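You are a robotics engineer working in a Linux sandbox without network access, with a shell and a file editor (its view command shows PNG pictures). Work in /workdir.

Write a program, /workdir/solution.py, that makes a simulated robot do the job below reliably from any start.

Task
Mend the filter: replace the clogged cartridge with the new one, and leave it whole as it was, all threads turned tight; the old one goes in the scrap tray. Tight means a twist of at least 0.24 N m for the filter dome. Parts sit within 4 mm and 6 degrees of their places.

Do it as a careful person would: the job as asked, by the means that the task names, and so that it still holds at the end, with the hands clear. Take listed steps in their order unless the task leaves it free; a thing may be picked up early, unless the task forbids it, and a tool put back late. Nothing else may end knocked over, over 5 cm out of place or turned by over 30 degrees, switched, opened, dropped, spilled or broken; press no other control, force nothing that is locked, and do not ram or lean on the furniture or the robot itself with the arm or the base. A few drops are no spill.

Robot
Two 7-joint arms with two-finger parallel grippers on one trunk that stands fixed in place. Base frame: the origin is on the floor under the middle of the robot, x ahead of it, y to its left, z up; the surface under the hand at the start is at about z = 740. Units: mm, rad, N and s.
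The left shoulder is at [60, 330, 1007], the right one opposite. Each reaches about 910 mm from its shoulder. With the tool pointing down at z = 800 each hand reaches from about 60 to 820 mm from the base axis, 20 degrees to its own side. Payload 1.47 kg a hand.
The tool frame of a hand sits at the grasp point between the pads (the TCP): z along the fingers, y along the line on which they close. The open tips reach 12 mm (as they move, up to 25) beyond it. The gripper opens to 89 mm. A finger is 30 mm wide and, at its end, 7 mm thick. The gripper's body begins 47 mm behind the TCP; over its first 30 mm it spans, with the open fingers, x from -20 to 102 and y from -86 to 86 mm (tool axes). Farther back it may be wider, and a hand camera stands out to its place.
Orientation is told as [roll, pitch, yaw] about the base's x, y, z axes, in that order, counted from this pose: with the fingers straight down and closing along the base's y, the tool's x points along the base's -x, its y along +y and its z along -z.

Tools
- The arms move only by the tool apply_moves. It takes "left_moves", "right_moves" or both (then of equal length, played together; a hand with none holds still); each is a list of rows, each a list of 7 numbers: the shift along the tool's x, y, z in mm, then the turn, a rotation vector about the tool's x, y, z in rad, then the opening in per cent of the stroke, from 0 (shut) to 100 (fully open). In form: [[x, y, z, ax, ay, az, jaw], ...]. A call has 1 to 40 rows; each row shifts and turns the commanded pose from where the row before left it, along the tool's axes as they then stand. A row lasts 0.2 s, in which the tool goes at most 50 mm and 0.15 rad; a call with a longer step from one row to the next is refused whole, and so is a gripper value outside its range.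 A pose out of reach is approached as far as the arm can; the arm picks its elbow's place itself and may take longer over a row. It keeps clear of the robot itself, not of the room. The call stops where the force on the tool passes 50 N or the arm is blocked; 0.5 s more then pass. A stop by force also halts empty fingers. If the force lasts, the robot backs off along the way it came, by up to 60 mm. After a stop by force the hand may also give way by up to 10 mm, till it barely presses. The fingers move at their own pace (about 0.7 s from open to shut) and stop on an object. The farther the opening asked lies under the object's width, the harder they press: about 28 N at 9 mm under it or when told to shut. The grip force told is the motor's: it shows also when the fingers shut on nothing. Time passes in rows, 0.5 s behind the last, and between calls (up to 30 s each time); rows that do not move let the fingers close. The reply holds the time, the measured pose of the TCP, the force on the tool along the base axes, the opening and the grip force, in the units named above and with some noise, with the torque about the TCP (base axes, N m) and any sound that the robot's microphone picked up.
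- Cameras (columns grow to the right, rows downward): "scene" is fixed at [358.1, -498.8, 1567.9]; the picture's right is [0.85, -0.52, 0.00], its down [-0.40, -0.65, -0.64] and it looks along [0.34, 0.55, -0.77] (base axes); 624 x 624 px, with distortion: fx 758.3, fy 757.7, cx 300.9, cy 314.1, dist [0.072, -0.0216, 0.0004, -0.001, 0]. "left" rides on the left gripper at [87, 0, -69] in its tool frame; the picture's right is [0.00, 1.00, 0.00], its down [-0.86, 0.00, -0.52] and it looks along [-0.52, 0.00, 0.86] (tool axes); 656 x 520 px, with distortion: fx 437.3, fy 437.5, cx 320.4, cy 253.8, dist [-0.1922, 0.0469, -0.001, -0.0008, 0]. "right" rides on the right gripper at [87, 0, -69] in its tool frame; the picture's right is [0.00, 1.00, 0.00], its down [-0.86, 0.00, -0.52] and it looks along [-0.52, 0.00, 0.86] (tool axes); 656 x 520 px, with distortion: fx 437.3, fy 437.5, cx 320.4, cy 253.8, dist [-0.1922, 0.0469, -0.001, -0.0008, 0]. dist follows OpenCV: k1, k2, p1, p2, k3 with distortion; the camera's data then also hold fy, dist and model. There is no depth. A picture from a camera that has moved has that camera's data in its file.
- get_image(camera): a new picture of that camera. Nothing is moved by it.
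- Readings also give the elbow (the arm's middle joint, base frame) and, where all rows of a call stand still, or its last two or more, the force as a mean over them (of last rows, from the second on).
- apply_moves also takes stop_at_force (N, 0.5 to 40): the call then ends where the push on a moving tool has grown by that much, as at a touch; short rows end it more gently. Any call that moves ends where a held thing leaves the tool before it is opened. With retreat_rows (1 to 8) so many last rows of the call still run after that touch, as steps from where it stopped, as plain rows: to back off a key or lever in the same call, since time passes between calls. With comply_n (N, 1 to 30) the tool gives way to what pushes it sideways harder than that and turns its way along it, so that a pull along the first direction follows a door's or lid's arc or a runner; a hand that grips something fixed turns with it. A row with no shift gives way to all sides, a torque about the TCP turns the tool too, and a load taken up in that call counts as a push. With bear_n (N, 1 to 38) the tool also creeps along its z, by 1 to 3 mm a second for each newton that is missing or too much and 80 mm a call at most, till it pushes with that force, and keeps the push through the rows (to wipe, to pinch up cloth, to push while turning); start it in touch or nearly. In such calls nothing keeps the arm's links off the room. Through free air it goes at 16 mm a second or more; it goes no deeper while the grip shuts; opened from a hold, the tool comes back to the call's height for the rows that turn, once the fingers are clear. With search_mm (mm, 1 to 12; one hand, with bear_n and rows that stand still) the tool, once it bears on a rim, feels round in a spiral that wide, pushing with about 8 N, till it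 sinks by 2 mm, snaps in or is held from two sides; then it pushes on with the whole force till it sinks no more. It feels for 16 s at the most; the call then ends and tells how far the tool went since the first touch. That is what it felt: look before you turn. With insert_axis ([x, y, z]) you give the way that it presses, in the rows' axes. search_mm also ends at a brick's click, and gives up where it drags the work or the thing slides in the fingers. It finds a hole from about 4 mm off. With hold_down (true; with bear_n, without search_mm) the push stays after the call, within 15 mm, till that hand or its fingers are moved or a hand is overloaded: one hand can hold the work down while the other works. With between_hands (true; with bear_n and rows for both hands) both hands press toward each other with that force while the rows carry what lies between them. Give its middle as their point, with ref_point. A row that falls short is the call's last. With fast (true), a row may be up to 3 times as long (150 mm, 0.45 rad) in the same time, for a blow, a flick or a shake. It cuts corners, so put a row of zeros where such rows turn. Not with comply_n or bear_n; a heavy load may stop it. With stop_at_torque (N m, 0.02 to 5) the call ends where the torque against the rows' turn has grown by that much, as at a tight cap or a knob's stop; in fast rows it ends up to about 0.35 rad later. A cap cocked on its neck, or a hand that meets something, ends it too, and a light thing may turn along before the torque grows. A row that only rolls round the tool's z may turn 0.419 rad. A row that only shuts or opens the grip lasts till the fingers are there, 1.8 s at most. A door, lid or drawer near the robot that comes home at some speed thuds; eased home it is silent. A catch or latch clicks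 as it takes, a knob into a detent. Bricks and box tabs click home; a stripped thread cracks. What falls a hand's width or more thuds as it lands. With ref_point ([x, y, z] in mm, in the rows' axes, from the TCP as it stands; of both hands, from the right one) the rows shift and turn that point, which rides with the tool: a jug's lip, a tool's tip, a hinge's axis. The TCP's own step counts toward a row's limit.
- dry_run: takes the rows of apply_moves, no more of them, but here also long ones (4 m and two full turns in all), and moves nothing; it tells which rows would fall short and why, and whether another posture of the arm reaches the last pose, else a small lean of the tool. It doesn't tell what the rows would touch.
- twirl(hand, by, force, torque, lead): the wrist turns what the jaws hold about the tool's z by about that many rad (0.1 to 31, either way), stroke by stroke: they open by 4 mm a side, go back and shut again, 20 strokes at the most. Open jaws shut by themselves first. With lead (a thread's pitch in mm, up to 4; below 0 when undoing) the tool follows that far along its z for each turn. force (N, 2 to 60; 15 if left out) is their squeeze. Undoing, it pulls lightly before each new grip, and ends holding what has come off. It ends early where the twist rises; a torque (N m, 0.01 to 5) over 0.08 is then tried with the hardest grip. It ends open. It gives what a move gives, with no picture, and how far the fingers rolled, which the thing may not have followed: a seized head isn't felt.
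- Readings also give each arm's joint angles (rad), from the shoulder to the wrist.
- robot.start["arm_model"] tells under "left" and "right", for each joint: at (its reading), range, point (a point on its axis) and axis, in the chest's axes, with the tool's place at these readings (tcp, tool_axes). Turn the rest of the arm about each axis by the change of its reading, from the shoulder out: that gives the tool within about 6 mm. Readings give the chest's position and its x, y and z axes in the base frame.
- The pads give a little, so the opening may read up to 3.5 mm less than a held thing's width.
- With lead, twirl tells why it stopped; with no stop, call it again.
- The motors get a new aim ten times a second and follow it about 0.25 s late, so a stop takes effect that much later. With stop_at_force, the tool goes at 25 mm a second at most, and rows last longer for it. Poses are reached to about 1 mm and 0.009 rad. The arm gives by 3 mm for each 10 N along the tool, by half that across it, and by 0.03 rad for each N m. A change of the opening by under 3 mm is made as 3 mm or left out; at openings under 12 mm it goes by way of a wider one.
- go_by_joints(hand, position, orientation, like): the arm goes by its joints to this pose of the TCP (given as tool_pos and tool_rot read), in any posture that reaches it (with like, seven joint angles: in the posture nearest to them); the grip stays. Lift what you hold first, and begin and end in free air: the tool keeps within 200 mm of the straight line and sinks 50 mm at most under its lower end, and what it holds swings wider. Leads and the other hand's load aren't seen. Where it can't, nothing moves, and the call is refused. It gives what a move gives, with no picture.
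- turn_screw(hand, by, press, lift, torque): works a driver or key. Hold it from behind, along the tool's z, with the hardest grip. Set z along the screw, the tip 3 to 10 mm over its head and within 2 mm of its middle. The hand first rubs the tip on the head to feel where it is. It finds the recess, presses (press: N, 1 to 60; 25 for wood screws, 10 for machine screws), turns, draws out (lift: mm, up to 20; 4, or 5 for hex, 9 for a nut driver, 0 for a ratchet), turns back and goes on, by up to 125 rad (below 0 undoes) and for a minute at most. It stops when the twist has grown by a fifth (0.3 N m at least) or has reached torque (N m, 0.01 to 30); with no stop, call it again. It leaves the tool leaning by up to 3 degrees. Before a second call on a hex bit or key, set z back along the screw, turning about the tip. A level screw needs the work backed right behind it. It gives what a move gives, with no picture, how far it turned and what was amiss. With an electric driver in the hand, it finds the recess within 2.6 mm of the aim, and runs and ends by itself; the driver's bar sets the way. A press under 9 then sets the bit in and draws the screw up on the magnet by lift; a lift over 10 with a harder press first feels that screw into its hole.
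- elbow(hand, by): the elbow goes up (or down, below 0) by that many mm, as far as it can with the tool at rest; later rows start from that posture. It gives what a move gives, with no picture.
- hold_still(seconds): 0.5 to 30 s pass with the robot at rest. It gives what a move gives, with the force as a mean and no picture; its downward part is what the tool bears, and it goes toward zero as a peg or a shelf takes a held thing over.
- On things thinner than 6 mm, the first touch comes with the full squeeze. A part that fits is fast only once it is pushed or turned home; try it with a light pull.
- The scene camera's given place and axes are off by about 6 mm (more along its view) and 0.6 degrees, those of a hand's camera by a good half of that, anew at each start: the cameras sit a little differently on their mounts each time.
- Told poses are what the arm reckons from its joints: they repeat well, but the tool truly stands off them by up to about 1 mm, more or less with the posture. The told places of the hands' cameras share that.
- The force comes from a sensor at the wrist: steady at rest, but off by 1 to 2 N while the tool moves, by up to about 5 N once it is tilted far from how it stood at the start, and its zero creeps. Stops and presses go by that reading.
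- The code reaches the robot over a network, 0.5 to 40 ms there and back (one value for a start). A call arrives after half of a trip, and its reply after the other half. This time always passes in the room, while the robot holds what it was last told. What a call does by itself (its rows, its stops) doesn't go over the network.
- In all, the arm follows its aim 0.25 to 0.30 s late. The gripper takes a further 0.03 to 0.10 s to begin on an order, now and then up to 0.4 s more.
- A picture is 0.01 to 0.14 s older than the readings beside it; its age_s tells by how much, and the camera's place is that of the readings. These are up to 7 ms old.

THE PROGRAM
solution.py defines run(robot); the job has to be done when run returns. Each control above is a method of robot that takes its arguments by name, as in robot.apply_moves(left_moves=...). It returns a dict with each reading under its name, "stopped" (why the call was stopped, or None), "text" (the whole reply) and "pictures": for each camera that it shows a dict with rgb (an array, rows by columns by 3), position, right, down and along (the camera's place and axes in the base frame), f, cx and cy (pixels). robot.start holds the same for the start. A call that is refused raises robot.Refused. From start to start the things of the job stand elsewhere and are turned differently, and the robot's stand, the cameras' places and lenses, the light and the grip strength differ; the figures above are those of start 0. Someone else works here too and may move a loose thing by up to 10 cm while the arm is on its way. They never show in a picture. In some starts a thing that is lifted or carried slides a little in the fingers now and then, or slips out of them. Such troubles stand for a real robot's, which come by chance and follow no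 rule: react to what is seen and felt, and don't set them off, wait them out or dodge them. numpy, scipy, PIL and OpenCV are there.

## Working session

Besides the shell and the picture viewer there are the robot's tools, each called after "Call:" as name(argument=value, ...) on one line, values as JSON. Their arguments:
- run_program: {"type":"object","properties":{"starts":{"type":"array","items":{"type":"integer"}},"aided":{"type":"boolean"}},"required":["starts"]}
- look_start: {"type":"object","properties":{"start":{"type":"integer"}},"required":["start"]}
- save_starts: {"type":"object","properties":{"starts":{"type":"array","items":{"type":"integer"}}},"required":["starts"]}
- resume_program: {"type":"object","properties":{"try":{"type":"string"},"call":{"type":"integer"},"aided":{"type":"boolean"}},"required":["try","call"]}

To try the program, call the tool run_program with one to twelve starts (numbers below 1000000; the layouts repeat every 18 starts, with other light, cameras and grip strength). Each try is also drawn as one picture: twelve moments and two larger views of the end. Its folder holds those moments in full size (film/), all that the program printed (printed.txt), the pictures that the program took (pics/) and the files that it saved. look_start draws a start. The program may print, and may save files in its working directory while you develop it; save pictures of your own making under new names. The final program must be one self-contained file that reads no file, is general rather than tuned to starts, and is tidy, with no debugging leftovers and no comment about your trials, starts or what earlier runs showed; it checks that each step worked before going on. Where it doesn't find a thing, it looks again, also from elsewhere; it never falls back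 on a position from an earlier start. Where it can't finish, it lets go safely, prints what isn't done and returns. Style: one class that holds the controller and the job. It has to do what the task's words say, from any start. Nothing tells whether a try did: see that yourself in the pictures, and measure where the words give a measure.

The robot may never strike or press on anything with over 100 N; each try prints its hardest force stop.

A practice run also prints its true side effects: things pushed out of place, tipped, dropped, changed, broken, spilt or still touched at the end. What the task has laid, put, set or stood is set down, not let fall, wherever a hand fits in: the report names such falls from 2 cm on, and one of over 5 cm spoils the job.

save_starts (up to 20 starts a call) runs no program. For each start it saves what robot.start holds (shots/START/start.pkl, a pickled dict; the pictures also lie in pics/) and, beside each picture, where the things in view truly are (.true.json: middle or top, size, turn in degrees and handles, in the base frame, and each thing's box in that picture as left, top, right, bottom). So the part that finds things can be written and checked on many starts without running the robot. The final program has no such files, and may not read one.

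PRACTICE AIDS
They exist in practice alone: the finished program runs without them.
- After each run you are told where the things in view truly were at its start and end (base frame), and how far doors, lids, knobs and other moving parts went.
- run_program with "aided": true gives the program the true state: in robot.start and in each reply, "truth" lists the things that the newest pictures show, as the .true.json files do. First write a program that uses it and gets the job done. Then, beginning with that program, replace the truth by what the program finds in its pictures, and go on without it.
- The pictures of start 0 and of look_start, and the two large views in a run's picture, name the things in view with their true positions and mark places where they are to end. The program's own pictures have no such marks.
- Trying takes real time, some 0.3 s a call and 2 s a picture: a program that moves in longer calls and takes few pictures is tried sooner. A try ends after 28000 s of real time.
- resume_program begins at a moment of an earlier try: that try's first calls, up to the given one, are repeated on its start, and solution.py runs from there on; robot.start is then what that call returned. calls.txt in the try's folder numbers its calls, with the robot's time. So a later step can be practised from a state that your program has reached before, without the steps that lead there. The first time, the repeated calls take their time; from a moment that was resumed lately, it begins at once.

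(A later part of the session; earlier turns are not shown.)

```bash
cd /workdir && cat dev/vis.py
```

```text
from functools import lru_cache

import cv2
import numpy as np
from scipy.spatial.transform import Rotation

TABLE = 740.0
UP = np.array([0.0, 0.0, 1.0])
BLUE, BROWN, RED, PALE, LATTICE, PLEATS, WOOD, ANY = range(8)


def cartridge(paper):
    return [(0, 8, 7.2, 20.6, BLUE), (8, 92, 7, 20.4, paper), (92, 100.2, 7.3, 20.8, BLUE)]


# Every thing is a stack of pieces: (bottom, top, bore, radius, look), in mm from its foot.
# A piece with three more numbers is a rounded rectangle: (middle x, half x, half y) of its core.
SHAPES = {
    "dome": [(0, 18, 32.2, 35.8, BLUE), (18, 122, 0, 35.4, ANY), (122, 126.6, 0, 35.7, BLUE),
             (126.6, 152.6, 0, 18.4, BLUE)],
    "cage": [(0, 6, 22, 25.3, PALE), (6, 92.1, 0, 25.1, LATTICE), (92.1, 101.3, 7.6, 25.4, PALE),
             *[(z, z + 2.4, 22, 25.4, PALE) for z in (26.9, 48.9, 70.9)]],
    "stopper": [(0, 16, 0, 6.3, BLUE), (16, 27.7, 0, 13.5, BLUE)],
    "old cartridge": cartridge(BROWN),
    "new cartridge": cartridge(PLEATS),
    "base": [(0, 22.7, 0, 28, PALE, 27.3, 54, 26.6), (24, 37.4, 27.1, 31.8, PALE), (24, 46.5, 0, 5.4, PALE)],
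    "tray": [(0, 40, 0, 12, RED, 0, 63, 53)],
}
SPOUT = (0, 141, 0, 8, ANY, 117, 33, 0)
TWINS = {"old cartridge": "new cartridge", "new cartridge": "old cartridge"}
FLAT = ("base", "tray")
# A height on each thing's axis, and the look that a picture must show there.
MARKS = {"dome": (130, BLUE), "cage": (50, LATTICE), "stopper": (20, BLUE), "old cartridge": (96, BLUE),
         "new cartridge": (96, BLUE), "base": (24, PALE), "tray": (40, RED)}


def unit(vectors):
    return vectors / (np.linalg.norm(vectors, axis=-1, keepdims=True) + 1e-9)


def ramp(values, zero, one):
    return np.clip((values - zero) / (one - zero), 0, 1)


def turn(vector):
    return Rotation.from_rotvec(vector).as_matrix()


def frame(origin, rotation=np.eye(3)):
    pose = np.eye(4)
    pose[:3, :3], pose[:3, 3] = rotation, origin
    return pose


def carry(pose, points):
    return points @ pose[:3, :3].T + pose[:3, 3]


def tilt_of(pose):
    return np.arccos(np.clip(pose[2, 2], -1, 1))


def height_of(name):
    return max(piece[1] for piece in SHAPES[name])


def middle_of(name, pose):
    return carry(pose, UP * height_of(name) / 2)


def lowest(name, pose):
    """The height of the lowest point of a round thing."""
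    tilt = tilt_of(pose)
    return pose[2, 3] + min(z * np.cos(tilt) - piece[3] * np.sin(tilt) for piece in SHAPES[name] for z in piece[:2])


def project(view, points):
    """Pixels of points of the base frame."""
    local = (points - view["camera"][:3, 3]) @ view["camera"][:3, :3]
    depth = np.maximum(local[..., 2], 1.0)
    x, y = local[..., 0] / depth, local[..., 1] / depth
    k1, k2, p1, p2, k3 = view["dist"]
    r2 = np.minimum(x * x + y * y, 2.0)
    gain = 1 + r2 * (k1 + r2 * (k2 + r2 * k3))
    bent = np.stack([x * gain + 2 * p1 * x * y + p2 * (r2 + 2 * x * x),
                     y * gain + 2 * p2 * x * y + p1 * (r2 + 2 * y * y)], -1)
    return bent * view["focal"] + view["centre"]


def sample(image, pixels):
    """Interpolated values at pixels; zero outside the picture."""
    flat = pixels.reshape(-1, 2).astype(np.float32)
    padded = np.resize(flat, (len(flat) // 512 + 1, 512, 2))
    values = cv2.remap(image, padded, None, cv2.INTER_LINEAR)
    return values.reshape(-1, *image.shape[2:])[:len(flat)].reshape(*pixels.shape[:-1], *image.shape[2:])


def chroma(rgb):
    """Red over blue and red over green, as logarithms: nearly free of the brightness."""
    logs = np.log(cv2.GaussianBlur(rgb.astype(np.float32), (0, 0), 1.2) + 6)
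    return logs[..., :1] - logs[..., [2, 1]]


def make_view(picture, mount, wood, tool=None, gap=0.0):
    """A picture with its corrected camera and a map for every look; wood is the table's chroma."""
    rgb = picture["rgb"].astype(np.float32)
    told = frame(picture["position"], np.transpose([picture[k] for k in ("right", "down", "along")]))
    view = {"told": told, "camera": told @ mount, "dist": picture["dist"],
            "focal": np.array([picture["f"], picture["fy"]]), "centre": np.array([picture["cx"], picture["cy"]])}
    warmth, redness = np.moveaxis(chroma(rgb) - wood, -1, 0)
    light = cv2.GaussianBlur(rgb.mean(2), (0, 0), 1.0)
    blue, red = ramp(warmth, -0.35, -0.55), ramp(redness, 0.55, 0.75)
    brown = ramp(redness, 0.1, 0.2) * (1 - red)
    shade = np.log(np.percentile(light, 70) / (light + 1)).clip(0, 0.8)
    pale = ramp(warmth - 0.2 * shade, -0.08, -0.16) * (1 - blue)
    lattice = ramp(np.sqrt(np.abs(cv2.cornerMinEigenVal(np.log(light + 20), 21))), 0.02, 0.05) * (1 - blue)
    pleats = (1 - blue) * (1 - brown) * (1 - red)
    table = pleats * (1 - pale) * ramp(light, 35, 55)
    view["looks"] = np.float32([blue, brown, red, pale, lattice, pleats, table])
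    view["colour"] = np.dstack([cv2.GaussianBlur(rgb, (0, 0), 0.7), warmth]).astype(np.float32)
    view["clear"] = np.pad(np.ones((rgb.shape[0] - 8, rgb.shape[1] - 8), np.float32), 4)
    for side in (-1, 1) if tool is not None else ():
        corners = [(x, side * (gap / 2 + y), z) for x in (-17, 17)
                   for y, z in ((-1, tip_of(gap) + 1), (10, tip_of(gap) + 1), (-1, -50), (45, -50))]
        pixels = project(view, carry(tool, np.array(corners)))
        cv2.fillConvexPoly(view["clear"], cv2.convexHull(pixels.round().astype(np.int32)), 0)
    return view


def tip_of(gap):
    """How far the fingertips reach beyond the TCP at this opening."""
    return 25 - 13 * (gap / 89) ** 2.3


def girth(piece, count):
    """Points round a piece at height zero and the outward directions there."""
    angles = (np.arange(count) + 0.5) * 2 * np.pi / count
    out = np.c_[np.cos(angles), np.sin(angles), np.zeros(count)]
    if len(piece) == 5:
        return piece[3] * out, out
    middle, half = np.array([piece[5], 0, 0]), np.array([*piece[6:], 0])
    rays = out * (half + piece[3]) * 1.2
    core = np.clip(rays, -half, half)
    out = unit(rays - core)
    return middle + core + piece[3] * out, out


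@lru_cache(None)
def edge_table(name):
    """Points that may show as edges; per row: place, outward, end (-1, 1, 0 on a wall), bare, blue, bore."""
    rows = []
    for piece in SHAPES[name]:
        bottom, top, bore, radius, look = piece[:5]
        points, out = girth(piece, 48 if len(piece) == 5 else 96)
        step = 1 if radius > 10 else 3
        for z, end in ((bottom, -1), (top, 1)):
            covers = [other[4] for other in SHAPES[name]
                      if len(piece) == 5 and other[0] < z + end < other[1] and other[3] > radius - 3]
            bare = not covers
            if look in (BLUE, PALE, RED) and look not in covers:
                rows += [(*p + z * UP, *o, end, bare, look == BLUE, 0) for p, o in zip(points[::step], out[::step])]
            if bore and bare:
                rows += [(*bore * o + z * UP, *-o, end, 1, 0, 1) for o in out[::1 if bore > 10 else 2]]
        if len(piece) == 5 and look != ANY:
            rows += [(*p + z * UP, *o, 0, 0, look == BLUE, 0)
                     for z in np.arange(bottom + 2, top - 1, 3.0) for p, o in zip(points, out)]
    return np.array(rows, float)


def hidden(points, eye, name, pose):
    """Which points the thing hides from the eye."""
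    inverse = np.linalg.inv(pose)
    start = carry(inverse, points)
    ray = carry(inverse, eye) - start + 1e-6
    result = np.zeros(len(points), bool)
    for bottom, top, bore, radius, *_ in (piece for piece in SHAPES[name] if len(piece) == 5):
        ends = np.sort((np.array([[bottom + 0.3], [top - 0.3]]) - start[:, 2]) / ray[:, 2], 0).clip(0, 1)
        nearest = np.clip(-(start * ray)[:, :2].sum(1) / (ray[:, :2] ** 2).sum(1), *ends)
        spans = np.linalg.norm(start[:, :2] + np.vstack([ends, nearest])[..., None] * ray[:, :2], axis=-1)
        result |= (ends[1] > ends[0]) & (spans[2] < radius - 0.6) & (spans.max(0) > bore + 0.6)
    return result


def edges_in_view(view, name, pose, others):
    """For each edge point in view: its place on the thing, its pixel, the outward normal and whether it is blue."""
    table = edge_table(name)
    points, out, (end, bare, blue, bore) = table[:, :3], table[:, 3:6], table[:, 6:].T
    eye = view["camera"][:3, 3]
    sight = carry(np.linalg.inv(pose), eye) - points
    facing = (unit(sight[:, :2]) * out[:, :2]).sum(1)
    wall, face = facing > 0, end * unit(sight)[:, 2] > np.where(bare > 0, 0, 0.5)
    rim = np.where(bare > 0, wall != face, wall & ~face)
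    keep = np.where(end == 0, np.abs(facing) < 0.066, np.where(bore > 0, face, rim))
    if name in FLAT:
        keep = (keep | face) & (end > 0)
    points, out, end, blue, wall = (column[keep] for column in (points, out, end, blue, wall))
    along = np.where(end[:, None] == 0, UP, np.cross(UP, out))
    inward = np.where((wall & (end != 0))[:, None], -end[:, None] * UP, -out)
    world = carry(pose, points)
    pixels = project(view, world)
    normal = unit(project(view, carry(pose, points + along)) - pixels)[:, ::-1] * [1, -1]
    normal *= -np.sign((normal * (project(view, carry(pose, points + inward)) - pixels)).sum(1))[:, None]
    seen = sample(view["clear"], pixels) > 0.9
    for other, place in [(name, pose), *others]:
        seen &= ~hidden(world, eye, other, place)
    return points[seen], pixels[seen], normal[seen], blue[seen]


def slide(views, name, pose, others, span):
    """The shifts of the pose, within span (x, y, z), that lay its edges on the most contrast; the best three."""
    shifts = np.stack(np.meshgrid(*[np.arange(-half, half + 0.1, 1.5) for half in span]), -1).reshape(-1, 3)
    votes = np.zeros(len(shifts))
    for view in views:
        points, _, normal, blue = edges_in_view(view, name, pose, others)
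        if len(points) > 12:
            pixels = project(view, carry(pose, points) + shifts[:, None])
            inside, outside = (sample(view["colour"], pixels + step * normal) for step in (-3, 3))
            contrast = np.linalg.norm((inside - outside)[..., :3], axis=-1) / (inside[..., :3].mean(-1) + 40)
            votes += (ramp(contrast, 0.05, 0.25) * np.where(blue > 0, ramp(inside[..., 3], -0.1, -0.3), 1)).sum(1)
    chosen = []
    for _ in range(3 if votes.any() else 0):
        chosen.append(shifts[np.argmax(votes)])
        votes[np.linalg.norm(shifts - chosen[-1], axis=1) < 3] = 0
    return [frame(shift) @ pose for shift in chosen]


def match_edges(view, name, pose, others, reach):
    """For each edge point in view: its place on the thing, the normal, the edge found and its strength."""
    points, pixels, normal, blue = edges_in_view(view, name, pose, others)
    if len(points) < 12:
        return np.zeros((0, 3)), np.zeros((0, 2)), np.zeros((0, 2)), np.zeros(0)
    tangent = normal[:, ::-1] * [1, -1]
    steps = np.arange(-reach - 3, reach + 4)
    line = pixels[:, None] + steps[:, None] * normal[:, None]
    profile = sum(sample(view["colour"], line + shift * tangent[:, None]) for shift in (-1.5, 0, 1.5)) / 3
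    slope = np.linalg.norm(profile[:, 3:-1, :3] - profile[:, 1:-3, :3], axis=2)
    strength = (slope / (profile[:, 2:-2, :3].mean(2) + 40))[:, 1:-1]
    inside, outside = profile[:, 1:-5, 3], profile[:, 5:-1, 3]
    border = np.maximum(ramp(outside - inside, 0.0, 0.15), 0.7 * ramp(outside, -0.45, -0.6))
    strength *= np.where(blue[:, None] > 0, border * ramp(inside, -0.1, -0.3), 1)
    strength *= (slope[:, 1:-1] >= slope[:, :-2]) & (slope[:, 1:-1] >= slope[:, 2:])
    best = np.argmax(np.sqrt(strength) * (1 - 0.5 * (steps[3:-3] / reach) ** 2), 1)
    index = np.arange(len(points))
    before, peak, after = (slope[index, best + k] for k in range(3))
    offset = steps[3:-3][best] + np.clip((after - before) / (2 * (2 * peak - before - after) + 1e-6), -0.5, 0.5)
    return points, normal, pixels + offset[:, None] * normal, ramp(strength[index, best], 0.03, 0.12)


def fit(views, name, pose, spread, others=(), mount=None, reaches=(12, 9, 6, 4, 3, 3)):
    """Pull the thing's edges onto those of the pictures; gives the pose and the share of edges that agree.

    spread is how far the pose may go: across (mm), up (mm), tilt (rad), turn (rad).
    With mount, the camera's place on the hand is fitted too, and that array is updated."""
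    middle = middle_of(name, pose)
    scale = np.r_[np.repeat(spread, [2, 1, 2, 1]), [] if mount is None else [4, 4, 6, 0.007, 0.007, 0.007]]

    def placed(state):
        value = state * scale
        if mount is not None:
            mount[:] = frame(value[6:9], turn(value[9:]))
            for view in views:
                view["camera"] = view["told"] @ mount
        return frame(middle + value[:3], turn(value[3:6])) @ frame(-middle) @ pose

    def misses(state):
        place = placed(state)
        return np.concatenate([((project(view, carry(place, points)) - found) * normal).sum(1)
                               for view, (points, normal, found, _) in zip(views, matches)])

    state = np.zeros(len(scale))
    for reach in reaches:
        matches = [match_edges(view, name, placed(state), others, reach) for view in views]
        strength = np.concatenate([match[3] for match in matches])
        if not len(strength):
            return pose, 0.0
        slopes = np.transpose([(misses(state + 1e-3 * step) - misses(state)) / 1e-3 for step in np.eye(len(state))])
        for softness in (reach / 2, reach / 4):
            miss = misses(state)
            weighted = slopes.T * strength / (1 + (miss / softness) ** 2) / 2.0 ** 2
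            state -= np.linalg.solve(weighted @ slopes + np.eye(len(state)), weighted @ miss + state)
    return placed(state), np.mean(strength * np.exp(-misses(state) ** 2))


@lru_cache(None)
def patch_table(name):
    """Points with a look to expect; per row: place, facing, look, wanted. Round things turn x to the eye."""
    pieces = SHAPES[name]
    if name in FLAT:
        return np.array([(*p + pieces[0][1] * UP + step * o, *UP, pieces[0][4], step < 0)
                         for p, o in zip(*girth(pieces[0], 20)) for step in (-9, 9)], float)
    rows = []
    for bottom, top, bore, radius, look in pieces[:3 if name == "cage" else None]:
        if look == ANY:
            continue
        narrow = radius < 0.7 * max(piece[3] for piece in pieces)
        shy = UP * narrow * (1 if bottom else -1)
        for z in np.linspace(bottom, top, 2 * min(3, int((top - bottom) // 14) + 1) * (look != PALE) + 1)[1::2]:
            outs = [np.array([np.cos(a), np.sin(a), 0]) for a in (-0.7, 0, 0.7)]
            rows += [(*radius * o + z * UP, *o + shy, look, 1) for o in outs]
            if look not in (PLEATS, LATTICE) and not narrow:
                rows += [(0, side * (radius + 6), z, 0, 0, 0, look, 0) for side in (-1, 1)]
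        for z, end in ((bottom, -1), (top, 1)):
            if z in (0, height_of(name)):
                rows += [(0, 0, z + end * 8, 0.5, 0, 0, look, 0)] * (look == BLUE and narrow)
                rows += [(*0.8 * radius * o + z * UP, *end * UP, look, 1)
                         for o in girth((0,) * 5, 6)[1] if bore < radius / 2]
                rows += [(-radius - 6, 0, z, *end * UP, look, 0), (radius + 6, 0, z, *-end * UP, look, 0)] * (not narrow)
    return np.array(rows, float)


def likeness(view, name, origins, rotations):
    """How well the colours of the picture agree with the thing in each of many poses (0 to 1)."""
    table = patch_table(name)
    sight = unit(view["camera"][:3, 3] - origins - rotations[:, :, 2] * height_of(name) / 2)
    if name not in FLAT:
        side = unit(np.cross(rotations[:, :, 2], sight))
        rotations = np.stack([np.cross(side, rotations[:, :, 2]), side, rotations[:, :, 2]], -1)
    pixels = project(view, origins[:, None] + table[:, :3] @ rotations.transpose(0, 2, 1))
    facing = np.einsum("nij,ni->nj", rotations, sight) @ table[:, 3:6].T
    weight = np.where(table[:, 3:6].any(1), facing.clip(0, 1), 0.5)
    agree = np.zeros(weight.shape)
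    for look in set(table[:, 6]):
        agree[:, table[:, 6] == look] = sample(view["looks"][int(look)], pixels[:, table[:, 6] == look])
    agree = 0.4 + sample(view["clear"], pixels) * (np.where(table[:, 7] > 0, agree, 1 - agree) - 0.4)
    shares = [(weight * agree)[:, rows].sum(1) / (weight[:, rows].sum(1) + 1e-6)
              for rows in (table[:, 7] == 0, table[:, 7] > 0)]
    return shares[1] * (0.4 + 0.6 * shares[0])


def guesses(views, name, tilt, support, places, others, count):
    """The likeliest poses with this tilt on a support of this height, over the given places; with their likeness."""
    mark, look = MARKS[name]
    rise = -lowest(name, frame([0, 0, 0], turn([0, tilt, 0])))
    seeds = np.c_[places, np.full(len(places), support + rise + mark * np.cos(tilt))]
    level = tilt in (0, np.pi)
    marked = np.zeros(len(seeds))
    for view in views:
        shown = view["clear"] if level and name != "tray" else cv2.blur(view["looks"][look], (9, 9))
        visible = sample(shown, project(view, seeds)) > 0.5
        for other, place in others if name not in FLAT else ():
            visible[visible] = ~hidden(seeds[visible], view["camera"][:3, 3], other, place)
        marked += visible
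    seeds = seeds[marked >= len(views) / 2]
    headings = 1 if level and name not in FLAT else 16 if name == "stopper" else 36
    found = []
    for heading in np.arange(headings if len(seeds) else 0) * 2 * np.pi / headings:
        rotation = turn(heading * UP) @ turn([0, tilt, 0])
        origins = seeds - mark * rotation[:, 2]
        scores = np.mean([likeness(view, name, origins, np.tile(rotation, (len(seeds), 1, 1))) for view in views], 0)
        found += [(scores[k], frame(origins[k], rotation)) for k in np.argsort(-scores)[:60] if scores[k] > 0.4]
    chosen, ends = [], []
    for score, pose in sorted(found, key=lambda item: -item[0]):
        these = carry(pose, np.array([[0, 0, 0], [60, 0, 0] if name in FLAT else [0, 0, height_of(name)]]))
        if len(chosen) < count and all(np.abs(these - those).max() > 11 for those in ends):
            chosen.append((score, pose))
            ends.append(these)
    return chosen


def agreement(views, name, pose):
    """The thing's likeness in this pose; zero if it would lie in the table or looks more like its twin."""
    own, twin = (np.mean([likeness(view, kind, pose[None, :3, 3], pose[None, :3, :3]) for view in views])
                 for kind in (name, TWINS.get(name, name)))
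    return own * (own >= twin) * ramp(lowest(name, pose), TABLE - 16, TABLE - 4)


def best_fit(views, name, poses, others):
    """Fit each of the poses; gives the best with its score (0 to 1)."""
    best = (None, 0.0)
    for guess in poses:
        pose, share = fit(views, name, guess, (8, 0.5, 0.002, 0.15) if name in FLAT else (8, 6, 0.2, 0.2), others)
        best = max(best, (pose, share * agreement(views, name, pose)), key=lambda item: item[1])
    return best


def track(views, name, pose, others):
    """The pose near the expected one that fits best, or None. Height and tilt change only on clear evidence."""
    across = [pose, *slide(views, name, pose, others, (10.5, 10.5, 0))]
    tries = [(guess, (4, 0.2, 0.001, 0.08 if name in FLAT or tilt_of(pose) > 0.5 else 0.001), 0.1) for guess in across]
    if name not in FLAT:
        around = [pose, *slide(views, name, pose, others, (6, 6, 9))]
        tries += [(guess, (4, 4, tilt, tilt), bonus) for guess in around for tilt, bonus in ((0.001, 0.04), (0.1, 0))]
    fits = [(*fit(views, name, guess, spread, others, reaches=(7, 5, 4, 3, 3)), bonus)
            for guess, spread, bonus in tries]
    pose, share, _ = max(fits, key=lambda item: item[1] + item[2])
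    return pose if share > 0.42 and agreement(views, name, pose) > 0.25 else None
```

```bash
cd /workdir && sed -n 1,430p dev/job.py
```

```text
DOWN = np.diag([-1.0, 1.0, -1.0])
SIDES = {"left": 1, "right": -1}
OPEN = 88.8
WRIST = np.array([0, 0, -276.0])
REACH = 722
CELL = 5
GRID = np.stack(np.meshgrid(np.arange(150, 1000, CELL), np.arange(-700, 701, CELL), indexing="ij"), -1)

# The height of each part's foot when it is in place, in the order of the work.
SEATS = {"old cartridge": TABLE + 24, "new cartridge": TABLE + 24, "cage": TABLE + 26, "stopper": TABLE + 111,
         "dome": TABLE + 24}
THREAD_START, THREAD_PITCH, TWIST = TABLE + 34, 4.0, 0.34
# The rims that a part's foot must pass on its way in: the thing that has the rim, and its height on that thing.
RIMS = {"new cartridge": [("base", 46.5)], "cage": [("new cartridge", 100.2), ("base", 37.4)],
        "stopper": [("cage", 98.2)], "dome": [("base", 37.4)]}
COVERS = {"old cartridge": ("cage", "dome"), "new cartridge": ("cage", "dome"), "cage": ("dome",), "stopper": ("dome",)}
# The TCP's height on the part's axis and the part's width there: taken from its top, its side and its foot.
GRIPS = {"dome": [(157.6, 37.6), (108, 71), (8, 71.6)], "cage": [(96, 50.5), (85, 50.5), (4, 50.5)],
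         "stopper": [(42, 27), (29, 27), (-13, 12.6)], "old cartridge": [(98, 41), (82, 41), (2, 41)],
         "new cartridge": [(98, 41), (82, 41), (2, 41)]}
# How far the tool may pitch over the table, with its camera down and up.
PITCHES = (-0.46, 1.33)
NUDGES = [np.zeros(2)] + [radius * np.array([np.cos(angle), np.sin(angle)])
                          for radius in (1.2, 2.4) for angle in np.array([0, 3, 1, 4, 2, 5]) * np.pi / 3 + radius]


def swing_to(axis):
    """The rotation vector that takes the vertical to this axis."""
    return unit(np.cross(UP, axis)) * np.arccos(np.clip(axis[2], -1, 1))


def pose_of(aim):
    """An aim is the TCP's place, the tool's swing from the vertical (2 numbers) and its unwrapped yaw."""
    return frame(aim[:3], turn([aim[3], aim[4], 0]) @ turn(aim[5] * UP) @ DOWN)


def aim_of(pose, near_yaw):
    swing = swing_to(-pose[:3, 2])
    rest = turn(-swing) @ pose[:3, :3] @ DOWN @ turn(-near_yaw * UP)
    return np.r_[pose[:3, 3], swing[:2], near_yaw + np.arctan2(rest[1, 0], rest[0, 0])]


def shifted(aim, shift):
    return aim + np.r_[shift, 0, 0, 0]


def backed(aim, distance):
    return shifted(aim, -distance * pose_of(aim)[:3, 2])


def between(start, goal, step, angle=0.13):
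    """Evenly spaced aims after start, up to the goal."""
    change = goal - start
    count = int(np.ceil(max(np.linalg.norm(change[:3]) / step, np.linalg.norm(change[3:]) / angle, 1)))
    return [start + change * (k + 1) / count for k in range(count)]


def span(one, other):
    """The distance between points as seen from above."""
    return np.linalg.norm(one[..., :2] - other[..., :2], axis=-1)


def cells_of(points):
    return ((points[..., :2] - GRID[0, 0]) / CELL).round().astype(np.int32).clip(0, np.array(GRID.shape[:2]) - 1)


def depth_of(mask):
    """For each cell of the grid, how far it lies inside the mask."""
    return CELL * cv2.distanceTransform(np.pad(mask, 1).astype(np.uint8), cv2.DIST_L2, 5)[1:-1, 1:-1]


def relief(name, pose):
    """The height of a thing's top over each cell of the grid; zero beside it."""
    heights = np.zeros(GRID.shape[:2], np.float32)
    for piece in SHAPES[name] + [SPOUT] * (name == "base"):
        points = carry(pose, np.vstack([girth(piece, 24)[0] + z * UP for z in piece[:2]]))
        layer = np.zeros_like(heights)
        cv2.fillConvexPoly(layer, cv2.convexHull(cells_of(points)[:, ::-1].copy()), float(points[:, 2].max()))
        heights = np.maximum(heights, layer)
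    return heights


def hand_outline(gap):
    """Points on the fingers, the gripper's body, the camera and the wrist, in the tool's frame."""
    tip, half = tip_of(gap), gap / 2
    points = [(x, side * (half + y), z) for side in (-1, 1) for x in (-15, 0, 15)
              for y, z in ((1, tip), (7, tip), (16, -14))]
    points += [(x, y, -47) for x in (-20, 20) for y in np.linspace(-1, 1, 9) * max(half + 42, 70)]
    points += [(x, y, z) for x in (45, 75, 102) for y in (-30, 0, 30) for z in (-47, -90)]
    points += [(*50 * out[:2], z) for out in girth((0,) * 5, 10)[1] for z in (-120, -170, -220, -280)]
    return np.array(points, float)


def part_outline(name):
    return np.vstack([girth(piece, 12)[0] * share + z * UP for piece in SHAPES[name] for share in (0.4, 1)
                      for z in np.linspace(piece[0], piece[1], 2 + int(piece[1] - piece[0]) // 25)])


def pitch_in(grip):
    """The angle of a held part in the hand: zero when held from its top, positive with its top to the camera."""
    return (np.arctan2(grip[0, 2], -grip[2, 2]) + 2.4) % (2 * np.pi) - 2.4


def can_stand(grip):
    return PITCHES[0] - 0.08 < pitch_in(grip) < PITCHES[1] + 0.08


class FilterMender:
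    """Swaps the filter's cartridge. Each step is chosen from where the things were last seen to be.

    A step that goes wrong raises RuntimeError; the hand is then emptied and all things are looked at anew."""

    def __init__(self, robot):
        self.robot = robot
        self.readings = dict(robot.start)
        self.hand = "left"
        self.shoulders = {hand: np.add(robot.start["chest position"], [60, 330 * side, 0])
                          for hand, side in SIDES.items()}
        self.aims = {hand: self.measured_aim(hand) for hand in SIDES}
        self.gaps = {hand: OPEN for hand in SIDES}
        self.mounts = {}
        self.woods = {}
        self.votes = np.zeros((2, *GRID.shape[:2]))
        self.low = np.zeros(GRID.shape[:2], bool)
        self.where, self.last_seen, self.doubted = {}, {}, []
        self.held = self.grip = self.width = self.view = None
        self.surveyed = self.tight = False
        self.failures = 0

    # ---- The arms

    @property
    def aim(self):
        return self.aims[self.hand]

    def reading(self, name):
        return np.array(self.readings[f"{self.hand}_{name}"])

    def tool(self, hand=None):
        """The measured pose of a tool."""
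        position, angles = (self.readings[f"{hand or self.hand}_tool_{name}"] for name in ("pos", "rot"))
        return frame(position, Rotation.from_euler("xyz", angles).as_matrix() @ DOWN)

    def bearing(self, point, hand=None):
        offset = point - self.shoulders[hand or self.hand]
        return np.arctan2(offset[1], offset[0])

    def yaw_at(self, point, twist=0.5):
        """The yaw at which the wrist's last joint stands this far from its end."""
        return self.bearing(point) + SIDES[self.hand] * twist

    def measured_aim(self, hand):
        tool, twist = self.tool(hand), self.readings[f"{hand}_joint angles"][6] + 3.05
        return aim_of(tool, self.bearing(carry(tool, WRIST), hand) + SIDES[hand] * twist)

    def command(self, control, **arguments):
        """Call a control that moves the hand; gives the reason why it stopped, if any."""
        reply = getattr(self.robot, control)(**arguments)
        self.readings.update(reply)
        measured = self.measured_aim(self.hand)
        if np.abs(measured - self.aim)[3:].max() < 0.012:
            measured[3:] = self.aim[3:]
        self.aims[self.hand] = measured
        stop = reply["stopped"] or ""
        if self.held and ("left the tool" in stop or self.reading("finger_gap") < 0.7 * self.width):
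            name = self.held
            self.note_drop()
            raise RuntimeError(f"the {name} slipped out of the fingers")
        return stop

    def rows(self, start, aims):
        rows, jaw = [], min(100.0, 100 * self.gaps[self.hand] / OPEN)
        for before, after in zip([start, *aims], aims):
            change = np.linalg.inv(pose_of(before)) @ pose_of(after)
            rows.append([*change[:3, 3].tolist(), *Rotation.from_matrix(change[:3, :3]).as_rotvec().tolist(), jaw])
        return rows

    def move(self, *goals, step=30, angle=0.13, **limits):
        """Move straight through the goals; gives True if one of the limits ended the move."""
        aims = [aim for start, goal in zip([self.aim, *goals], goals) for aim in between(start, goal, step, angle)]
        aims += [] if limits else [goals[-1]] * 2
        for first in range(0, len(aims), 40):
            batch = aims[first:first + 40]
            rows = self.rows(aims[first - 1] if first else self.aim, batch)
            self.aims[self.hand] = batch[-1]
            stop = self.command("apply_moves", **{f"{self.hand}_moves": rows}, **limits)
            if stop and limits and "passed its limit" not in stop and "blocked" not in stop:
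                return True
            miss = self.aim - batch[-1]
            if stop or np.linalg.norm(miss[:3]) > 10 or np.linalg.norm(miss[3:]) > 0.08:
                raise RuntimeError(f"the {self.hand} arm did not get there ({stop or 'out of reach'})")
        return False

    def set_gap(self, gap):
        self.gaps[self.hand] = min(gap, OPEN)
        self.move(self.aim)

    def feel_to(self, goal, force=3, step=3):
        """Move slowly till the goal or a touch; gives how far short of the goal the hand is."""
        self.move(goal, step=step, stop_at_force=force)
        return np.linalg.norm((self.aim - goal)[:3])

    def trim(self, local, point):
        """Bring a point of the tool's frame exactly to a point of the room."""
        for _ in range(3):
            miss = point - carry(self.tool(), local)
            if np.linalg.norm(miss[:2]) < 0.45 and abs(miss[2]) < 1:
                break
            self.move(shifted(self.aim, 0.8 * miss))

    def stretch(self, aim):
        return np.linalg.norm(carry(pose_of(aim), WRIST) - self.shoulders[self.hand])

    def leaned(self, aim):
        """The aim, leaning toward the shoulder about the held part's foot as far as the arm's reach demands."""
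        pose = pose_of(aim)
        pivot = carry(pose, self.grip[:3, 3]) if self.held else aim[:3]
        axis = unit(np.cross(pivot - self.shoulders[self.hand], UP))
        for lean in np.arange(0, 0.6, 0.01):
            result = aim_of(frame(pivot, turn(lean * axis)) @ frame(-pivot) @ pose, aim[5])
            if self.stretch(result) <= REACH:
                break
        return result

    # ---- Finding a clear way

    def free(self):
        """The cells that the pictures showed as bare table."""
        return self.votes[1] >= np.maximum(1, 0.4 * self.votes[0])

    def unknown(self):
        """How deep each cell lies under things that are not of the job, or behind them."""
        return depth_of(~self.free() & ~self.low & (GRID[..., 0] > 330))

    def terrain(self, without=None):
        """The height to keep above, for each cell. An unknown thing is taken to be as steep as the leaflet."""
        unknown = self.unknown()
        heights = TABLE + np.minimum(8 * ~self.free() + 25 * (unknown > 0) + 2.8 * unknown, 270).astype(np.float32)
        moving = [name for one in (without, self.held) if one for name in (one, *self.riders(one))]
        for name, pose in self.where.items():
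            if name not in moving:
                heights = np.maximum(heights, relief(name, pose))
        return cv2.dilate(heights, cv2.getStructuringElement(cv2.MORPH_ELLIPSE, (5, 5)))

    def outline(self, gap=None):
        if self.held:
            return np.vstack([hand_outline(self.width), carry(self.grip, part_outline(self.held))])
        return hand_outline(gap or OPEN)

    @staticmethod
    def headroom(aims, outline, terrain):
        """How far the outline stays above the terrain at each aim."""
        points = np.array([carry(pose_of(aim), outline) for aim in aims])
        cells = cells_of(points)
        return (points[..., 2] - terrain[cells[..., 0], cells[..., 1]]).min(1)

    def travel(self, goal, step=30):
        """Go to the goal, or as near above it as is clear, on the lowest of several routes."""
        terrain, outline, start = self.terrain(), self.outline(), self.aim
        aside = unit(np.cross((goal - start)[:3], UP))
        routes = []
        for detour in (0, -80, 80, -160, 160) if self.held and span(start, goal) > 60 else (0,):
            via = shifted((start + goal) / 2, detour * aside)
            path = np.array([start, *between(start, via, 25), *between(via, goal, 25)])
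            needed = np.maximum(path[:, 2] - self.headroom(path, outline, terrain) + 16, min(start[2], goal[2]))
            needed[[0, -1]] = np.maximum(needed[[0, -1]], path[[0, -1], 2])
            path[:, 2] = cv2.dilate(np.minimum(np.maximum.accumulate(needed),
                                               np.maximum.accumulate(needed[::-1])[::-1]), np.ones(3)).ravel()
            awkward = max(self.stretch(aim) for aim in path) > REACH + 60 or via[0] < 330 * (detour != 0)
            cost = path[:, 2].mean() + 0.2 * abs(detour) + 200 * awkward
            routes.append((cost, [*path, np.r_[goal[:2], needed[-1], goal[3:]]]))
        self.move(*map(self.leaned, min(routes, key=lambda route: route[0])[1]), step=step)

    def choose(self, aims, costs):
        """The index of the cheapest aim that suits the arm."""
        costs = np.array(costs, float)
        for index, aim in enumerate(aims):
            twist = SIDES[self.hand] * (aim[5] - self.bearing(carry(pose_of(aim), WRIST)))
            stretch = self.stretch(aim)
            costs[index] += (2 * abs(twist - 0.5) + 200 * max(0, 0.1 - twist, twist - 5.7)
                             + max(0, stretch - REACH) + 0.3 * max(0, 430 - stretch))
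        order = np.argsort(costs + np.random.default_rng(self.failures).uniform(0, min(self.failures, 4), len(costs)))
        for index in order[:10]:
            over = self.leaned(shifted(aims[index], 40 * UP))
            rows = self.rows(self.aim, between(self.aim, over, 100, 0.4) + [self.leaned(aims[index])])
            if "fall short" not in self.robot.dry_run(**{f"{self.hand}_moves": rows})["text"]:
                return index
        return order[0]

    def yaws(self, point):
        return [self.yaw_at(point, twist) for twist in np.arange(0.5, 5.8, 0.3)]

    def reaches(self, hand, points, limit=690):
        """Whether points are in the hand's reach and not far over on the other hand's side."""
        middle = self.where["base"][1, 3] if "base" in self.where else 0
        return (span(points, self.shoulders[hand]) < limit) & (SIDES[hand] * (points[..., 1] - middle) > -150)

    def hand_for(self, point, wanted="left"):
        nearest = min(SIDES, key=lambda hand: span(point, self.shoulders[hand]))
        return next((hand for hand in (wanted, *SIDES) if self.reaches(hand, point)), nearest)

    def use(self, hand, point):
        """Make this the working hand, after taking the other one out of its way to the point."""
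        self.hand = "right" if hand == "left" else "left"
        side = SIDES[self.hand]
        if side * (self.aim[1] - point[1]) < 320 or self.aim[2] < 1000:
            rest = np.array([470, side * max(side * point[1] + 340, side * self.aim[1]), 1030])
            self.travel(np.r_[rest, 0, 0, self.yaw_at(rest, 0.8)])
        self.hand = hand

    # ---- Seeing

    def view_of(self, camera, picture):
        hand = () if camera == "scene" else (self.tool(camera), self.readings[f"{camera}_finger_gap"])
        if camera not in self.woods:
            view = make_view(picture, np.eye(4), 0, *hand)
            pixels = project(view, np.dstack([GRID, np.full(GRID.shape[:2], TABLE)])[36:110, 70:210])
            self.woods[camera] = np.median(sample(chroma(picture["rgb"]), pixels[sample(view["clear"], pixels) > 0.9]), 0)
        return make_view(picture, self.mounts.get(camera, np.eye(4)), self.woods[camera], *hand)

    def look(self, camera=None):
        camera = camera or self.hand
        self.readings.update(self.robot.get_image(camera=camera))
        if self.held:
            self.update(self.held, self.tool() @ self.grip)
        self.view = self.view_of(camera, self.readings["pictures"][camera])
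        return self.view

    def chart(self, views):
        """Note which cells these views show, and which of them as bare table."""
        for view in views:
            pixels = project(view, np.dstack([GRID, np.full(GRID.shape[:2], TABLE)]))
            shown = sample(view["clear"], pixels) > 0.9
            self.votes += [shown, shown & (sample(view["looks"][WOOD], pixels) > 0.6)]

    def others(self, name):
        return [(other, pose) for other, pose in self.where.items() if other != name]

    def riders(self, name):
        """The things that go along when this one moves."""
        if name == "base":
            return [part for part in SEATS if part != self.held and self.on_axis(part)]
        if name == "cage" and {"cage", "stopper"} <= set(self.where):
            in_hole = np.linalg.norm(self.where["stopper"][:3, 3] - carry(self.where["cage"], 88 * UP)) < 12
            return ["stopper"] * bool(in_hole)
        return []

    def update(self, name, pose):
        if name in self.where:
            for rider in self.riders(name):
                self.where[rider] = pose @ np.linalg.inv(self.where[name]) @ self.where[rider]
        self.where[name] = pose
        if name in FLAT:
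            self.low |= depth_of(relief(name, pose) == 0) < 25

    def forget(self, name):
        for one in [name, *self.riders(name)] if name in self.where else ():
            self.last_seen[one] = middle_of(one, self.where.pop(one))

    def settled(self, name, pose):
        """The pose, set plumb and on its support if it is nearly so. A cartridge is the same either way up."""
        if name in TWINS and tilt_of(pose) > np.pi / 2:
            pose = pose @ frame(height_of(name) * UP, turn([np.pi, 0, 0]))
        if name in FLAT or tilt_of(pose) > 0.07:
            return pose
        foot = middle_of(name, pose) - UP * height_of(name) / 2
        support = min((TABLE, TABLE + 4, SEATS[name]), key=lambda height: abs(height - foot[2]))
        return frame(np.r_[foot[:2], support if abs(support - foot[2]) < 2 else foot[2]])

    def sees(self, name):
        """Whether the newest view shows the thing where it is expected; if so its pose is refined."""
        pose = track([self.view], name, self.where[name], self.others(name))
        if pose is not None:
            self.update(name, pose)
        return pose is not None

    def confirm(self, name):
        if not self.sees(name):
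            raise RuntimeError(f"the {name} is not where it was")

    def rests(self, name):
        """The ways in which a thing may have come to rest: its tilt and the height of its lowest point."""
        if name in FLAT:
            return [(0, TABLE)]
        if name == "stopper":
            tops = [self.where[part][2, 3] + 101 for part in ("cage", *TWINS)
                    if part in self.where and tilt_of(self.where[part]) < 0.2]
            return ([(tilt, top) for tilt in (0, 1.15, 1.57, np.pi) for top in (TABLE + 1, TABLE + 23, *tops)]
                    + [(tilt, top - depth) for tilt, depth in ((0, 16), (0, 6), (0.4, 8)) for top in tops])
        tilts = (0, 0.6, 1.25, 1.57) + (1.85, np.pi) * (name not in TWINS)
        return ([(tilt, TABLE + 1) for tilt in tilts] + [(tilt, TABLE + 24) for tilt in (0, 0.3, 1.57)]
                + [(0, TABLE + height) for height in (36, 48, 75, 100, 125)])

    def candidates(self, views, name, rests, allowed):
        places = GRID[allowed & (self.unknown() < 80)]
        found = [item for rest in rests for item in guesses(views, name, *rest, places, self.others(name), 6)]
        return [pose for _, pose in sorted(found, key=lambda item: -item[0])[:36]]

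    def inspect(self, name):
        """Close views of the thing from several sides."""
        pose = self.where[name]
        point = np.r_[middle_of(name, pose)[:2], max(relief(name, pose).max() + 45, TABLE + 170)]
        outward = unit(np.r_[(point - self.shoulders[self.hand])[:2], 0])
        views = []
        for back, lean, twist in ((60, 0.3, 0.5), (10, 0, 2.7), (10, 0, 1.6), (10, 0, 0.5)):
            swing = lean * np.cross(outward, UP)[:2]
            self.travel(np.r_[point - back * outward + 60 * lean * UP, swing, self.yaw_at(point, twist)])
            views.append(self.look())
        return views

    def calibrate(self, views, name, poses):
        """Fit the camera's place on the hand together with the pose of a standing thing."""
        for guess in poses[:3]:
            mount = np.eye(4)
            pose, share = fit(views, name, guess, (20, 0.3, 0.002, 0.1 if name in FLAT else 1e-4), mount=mount,
                              reaches=(45, 40, 32, 25, 20, 16, 12, 9, 6, 4, 3, 3))
            if share > 0.5 and np.linalg.norm(mount[:3, 3]) < 25:
                self.mounts[self.hand] = mount
                return [pose]
        return []

    def lookouts(self, name):
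        """Wide views to search in: from over the thing's last place, the fixed camera and a tour of the table."""
        middle = self.where["base"][1, 3] if "base" in self.where else 0
        tour = [np.array([x, middle + y, TABLE]) for y in (0, 280, -280) for x in (420, 600)]
        hints = [self.last_seen[name]] if name in self.last_seen else []
        for point in [*hints, None, *tour, None]:
            if point is not None:
                self.use(self.hand_for(point), point)
                self.travel(np.r_[point[:2] - [40, 0], 1020, 0, 0, self.yaw_at(point)])
```

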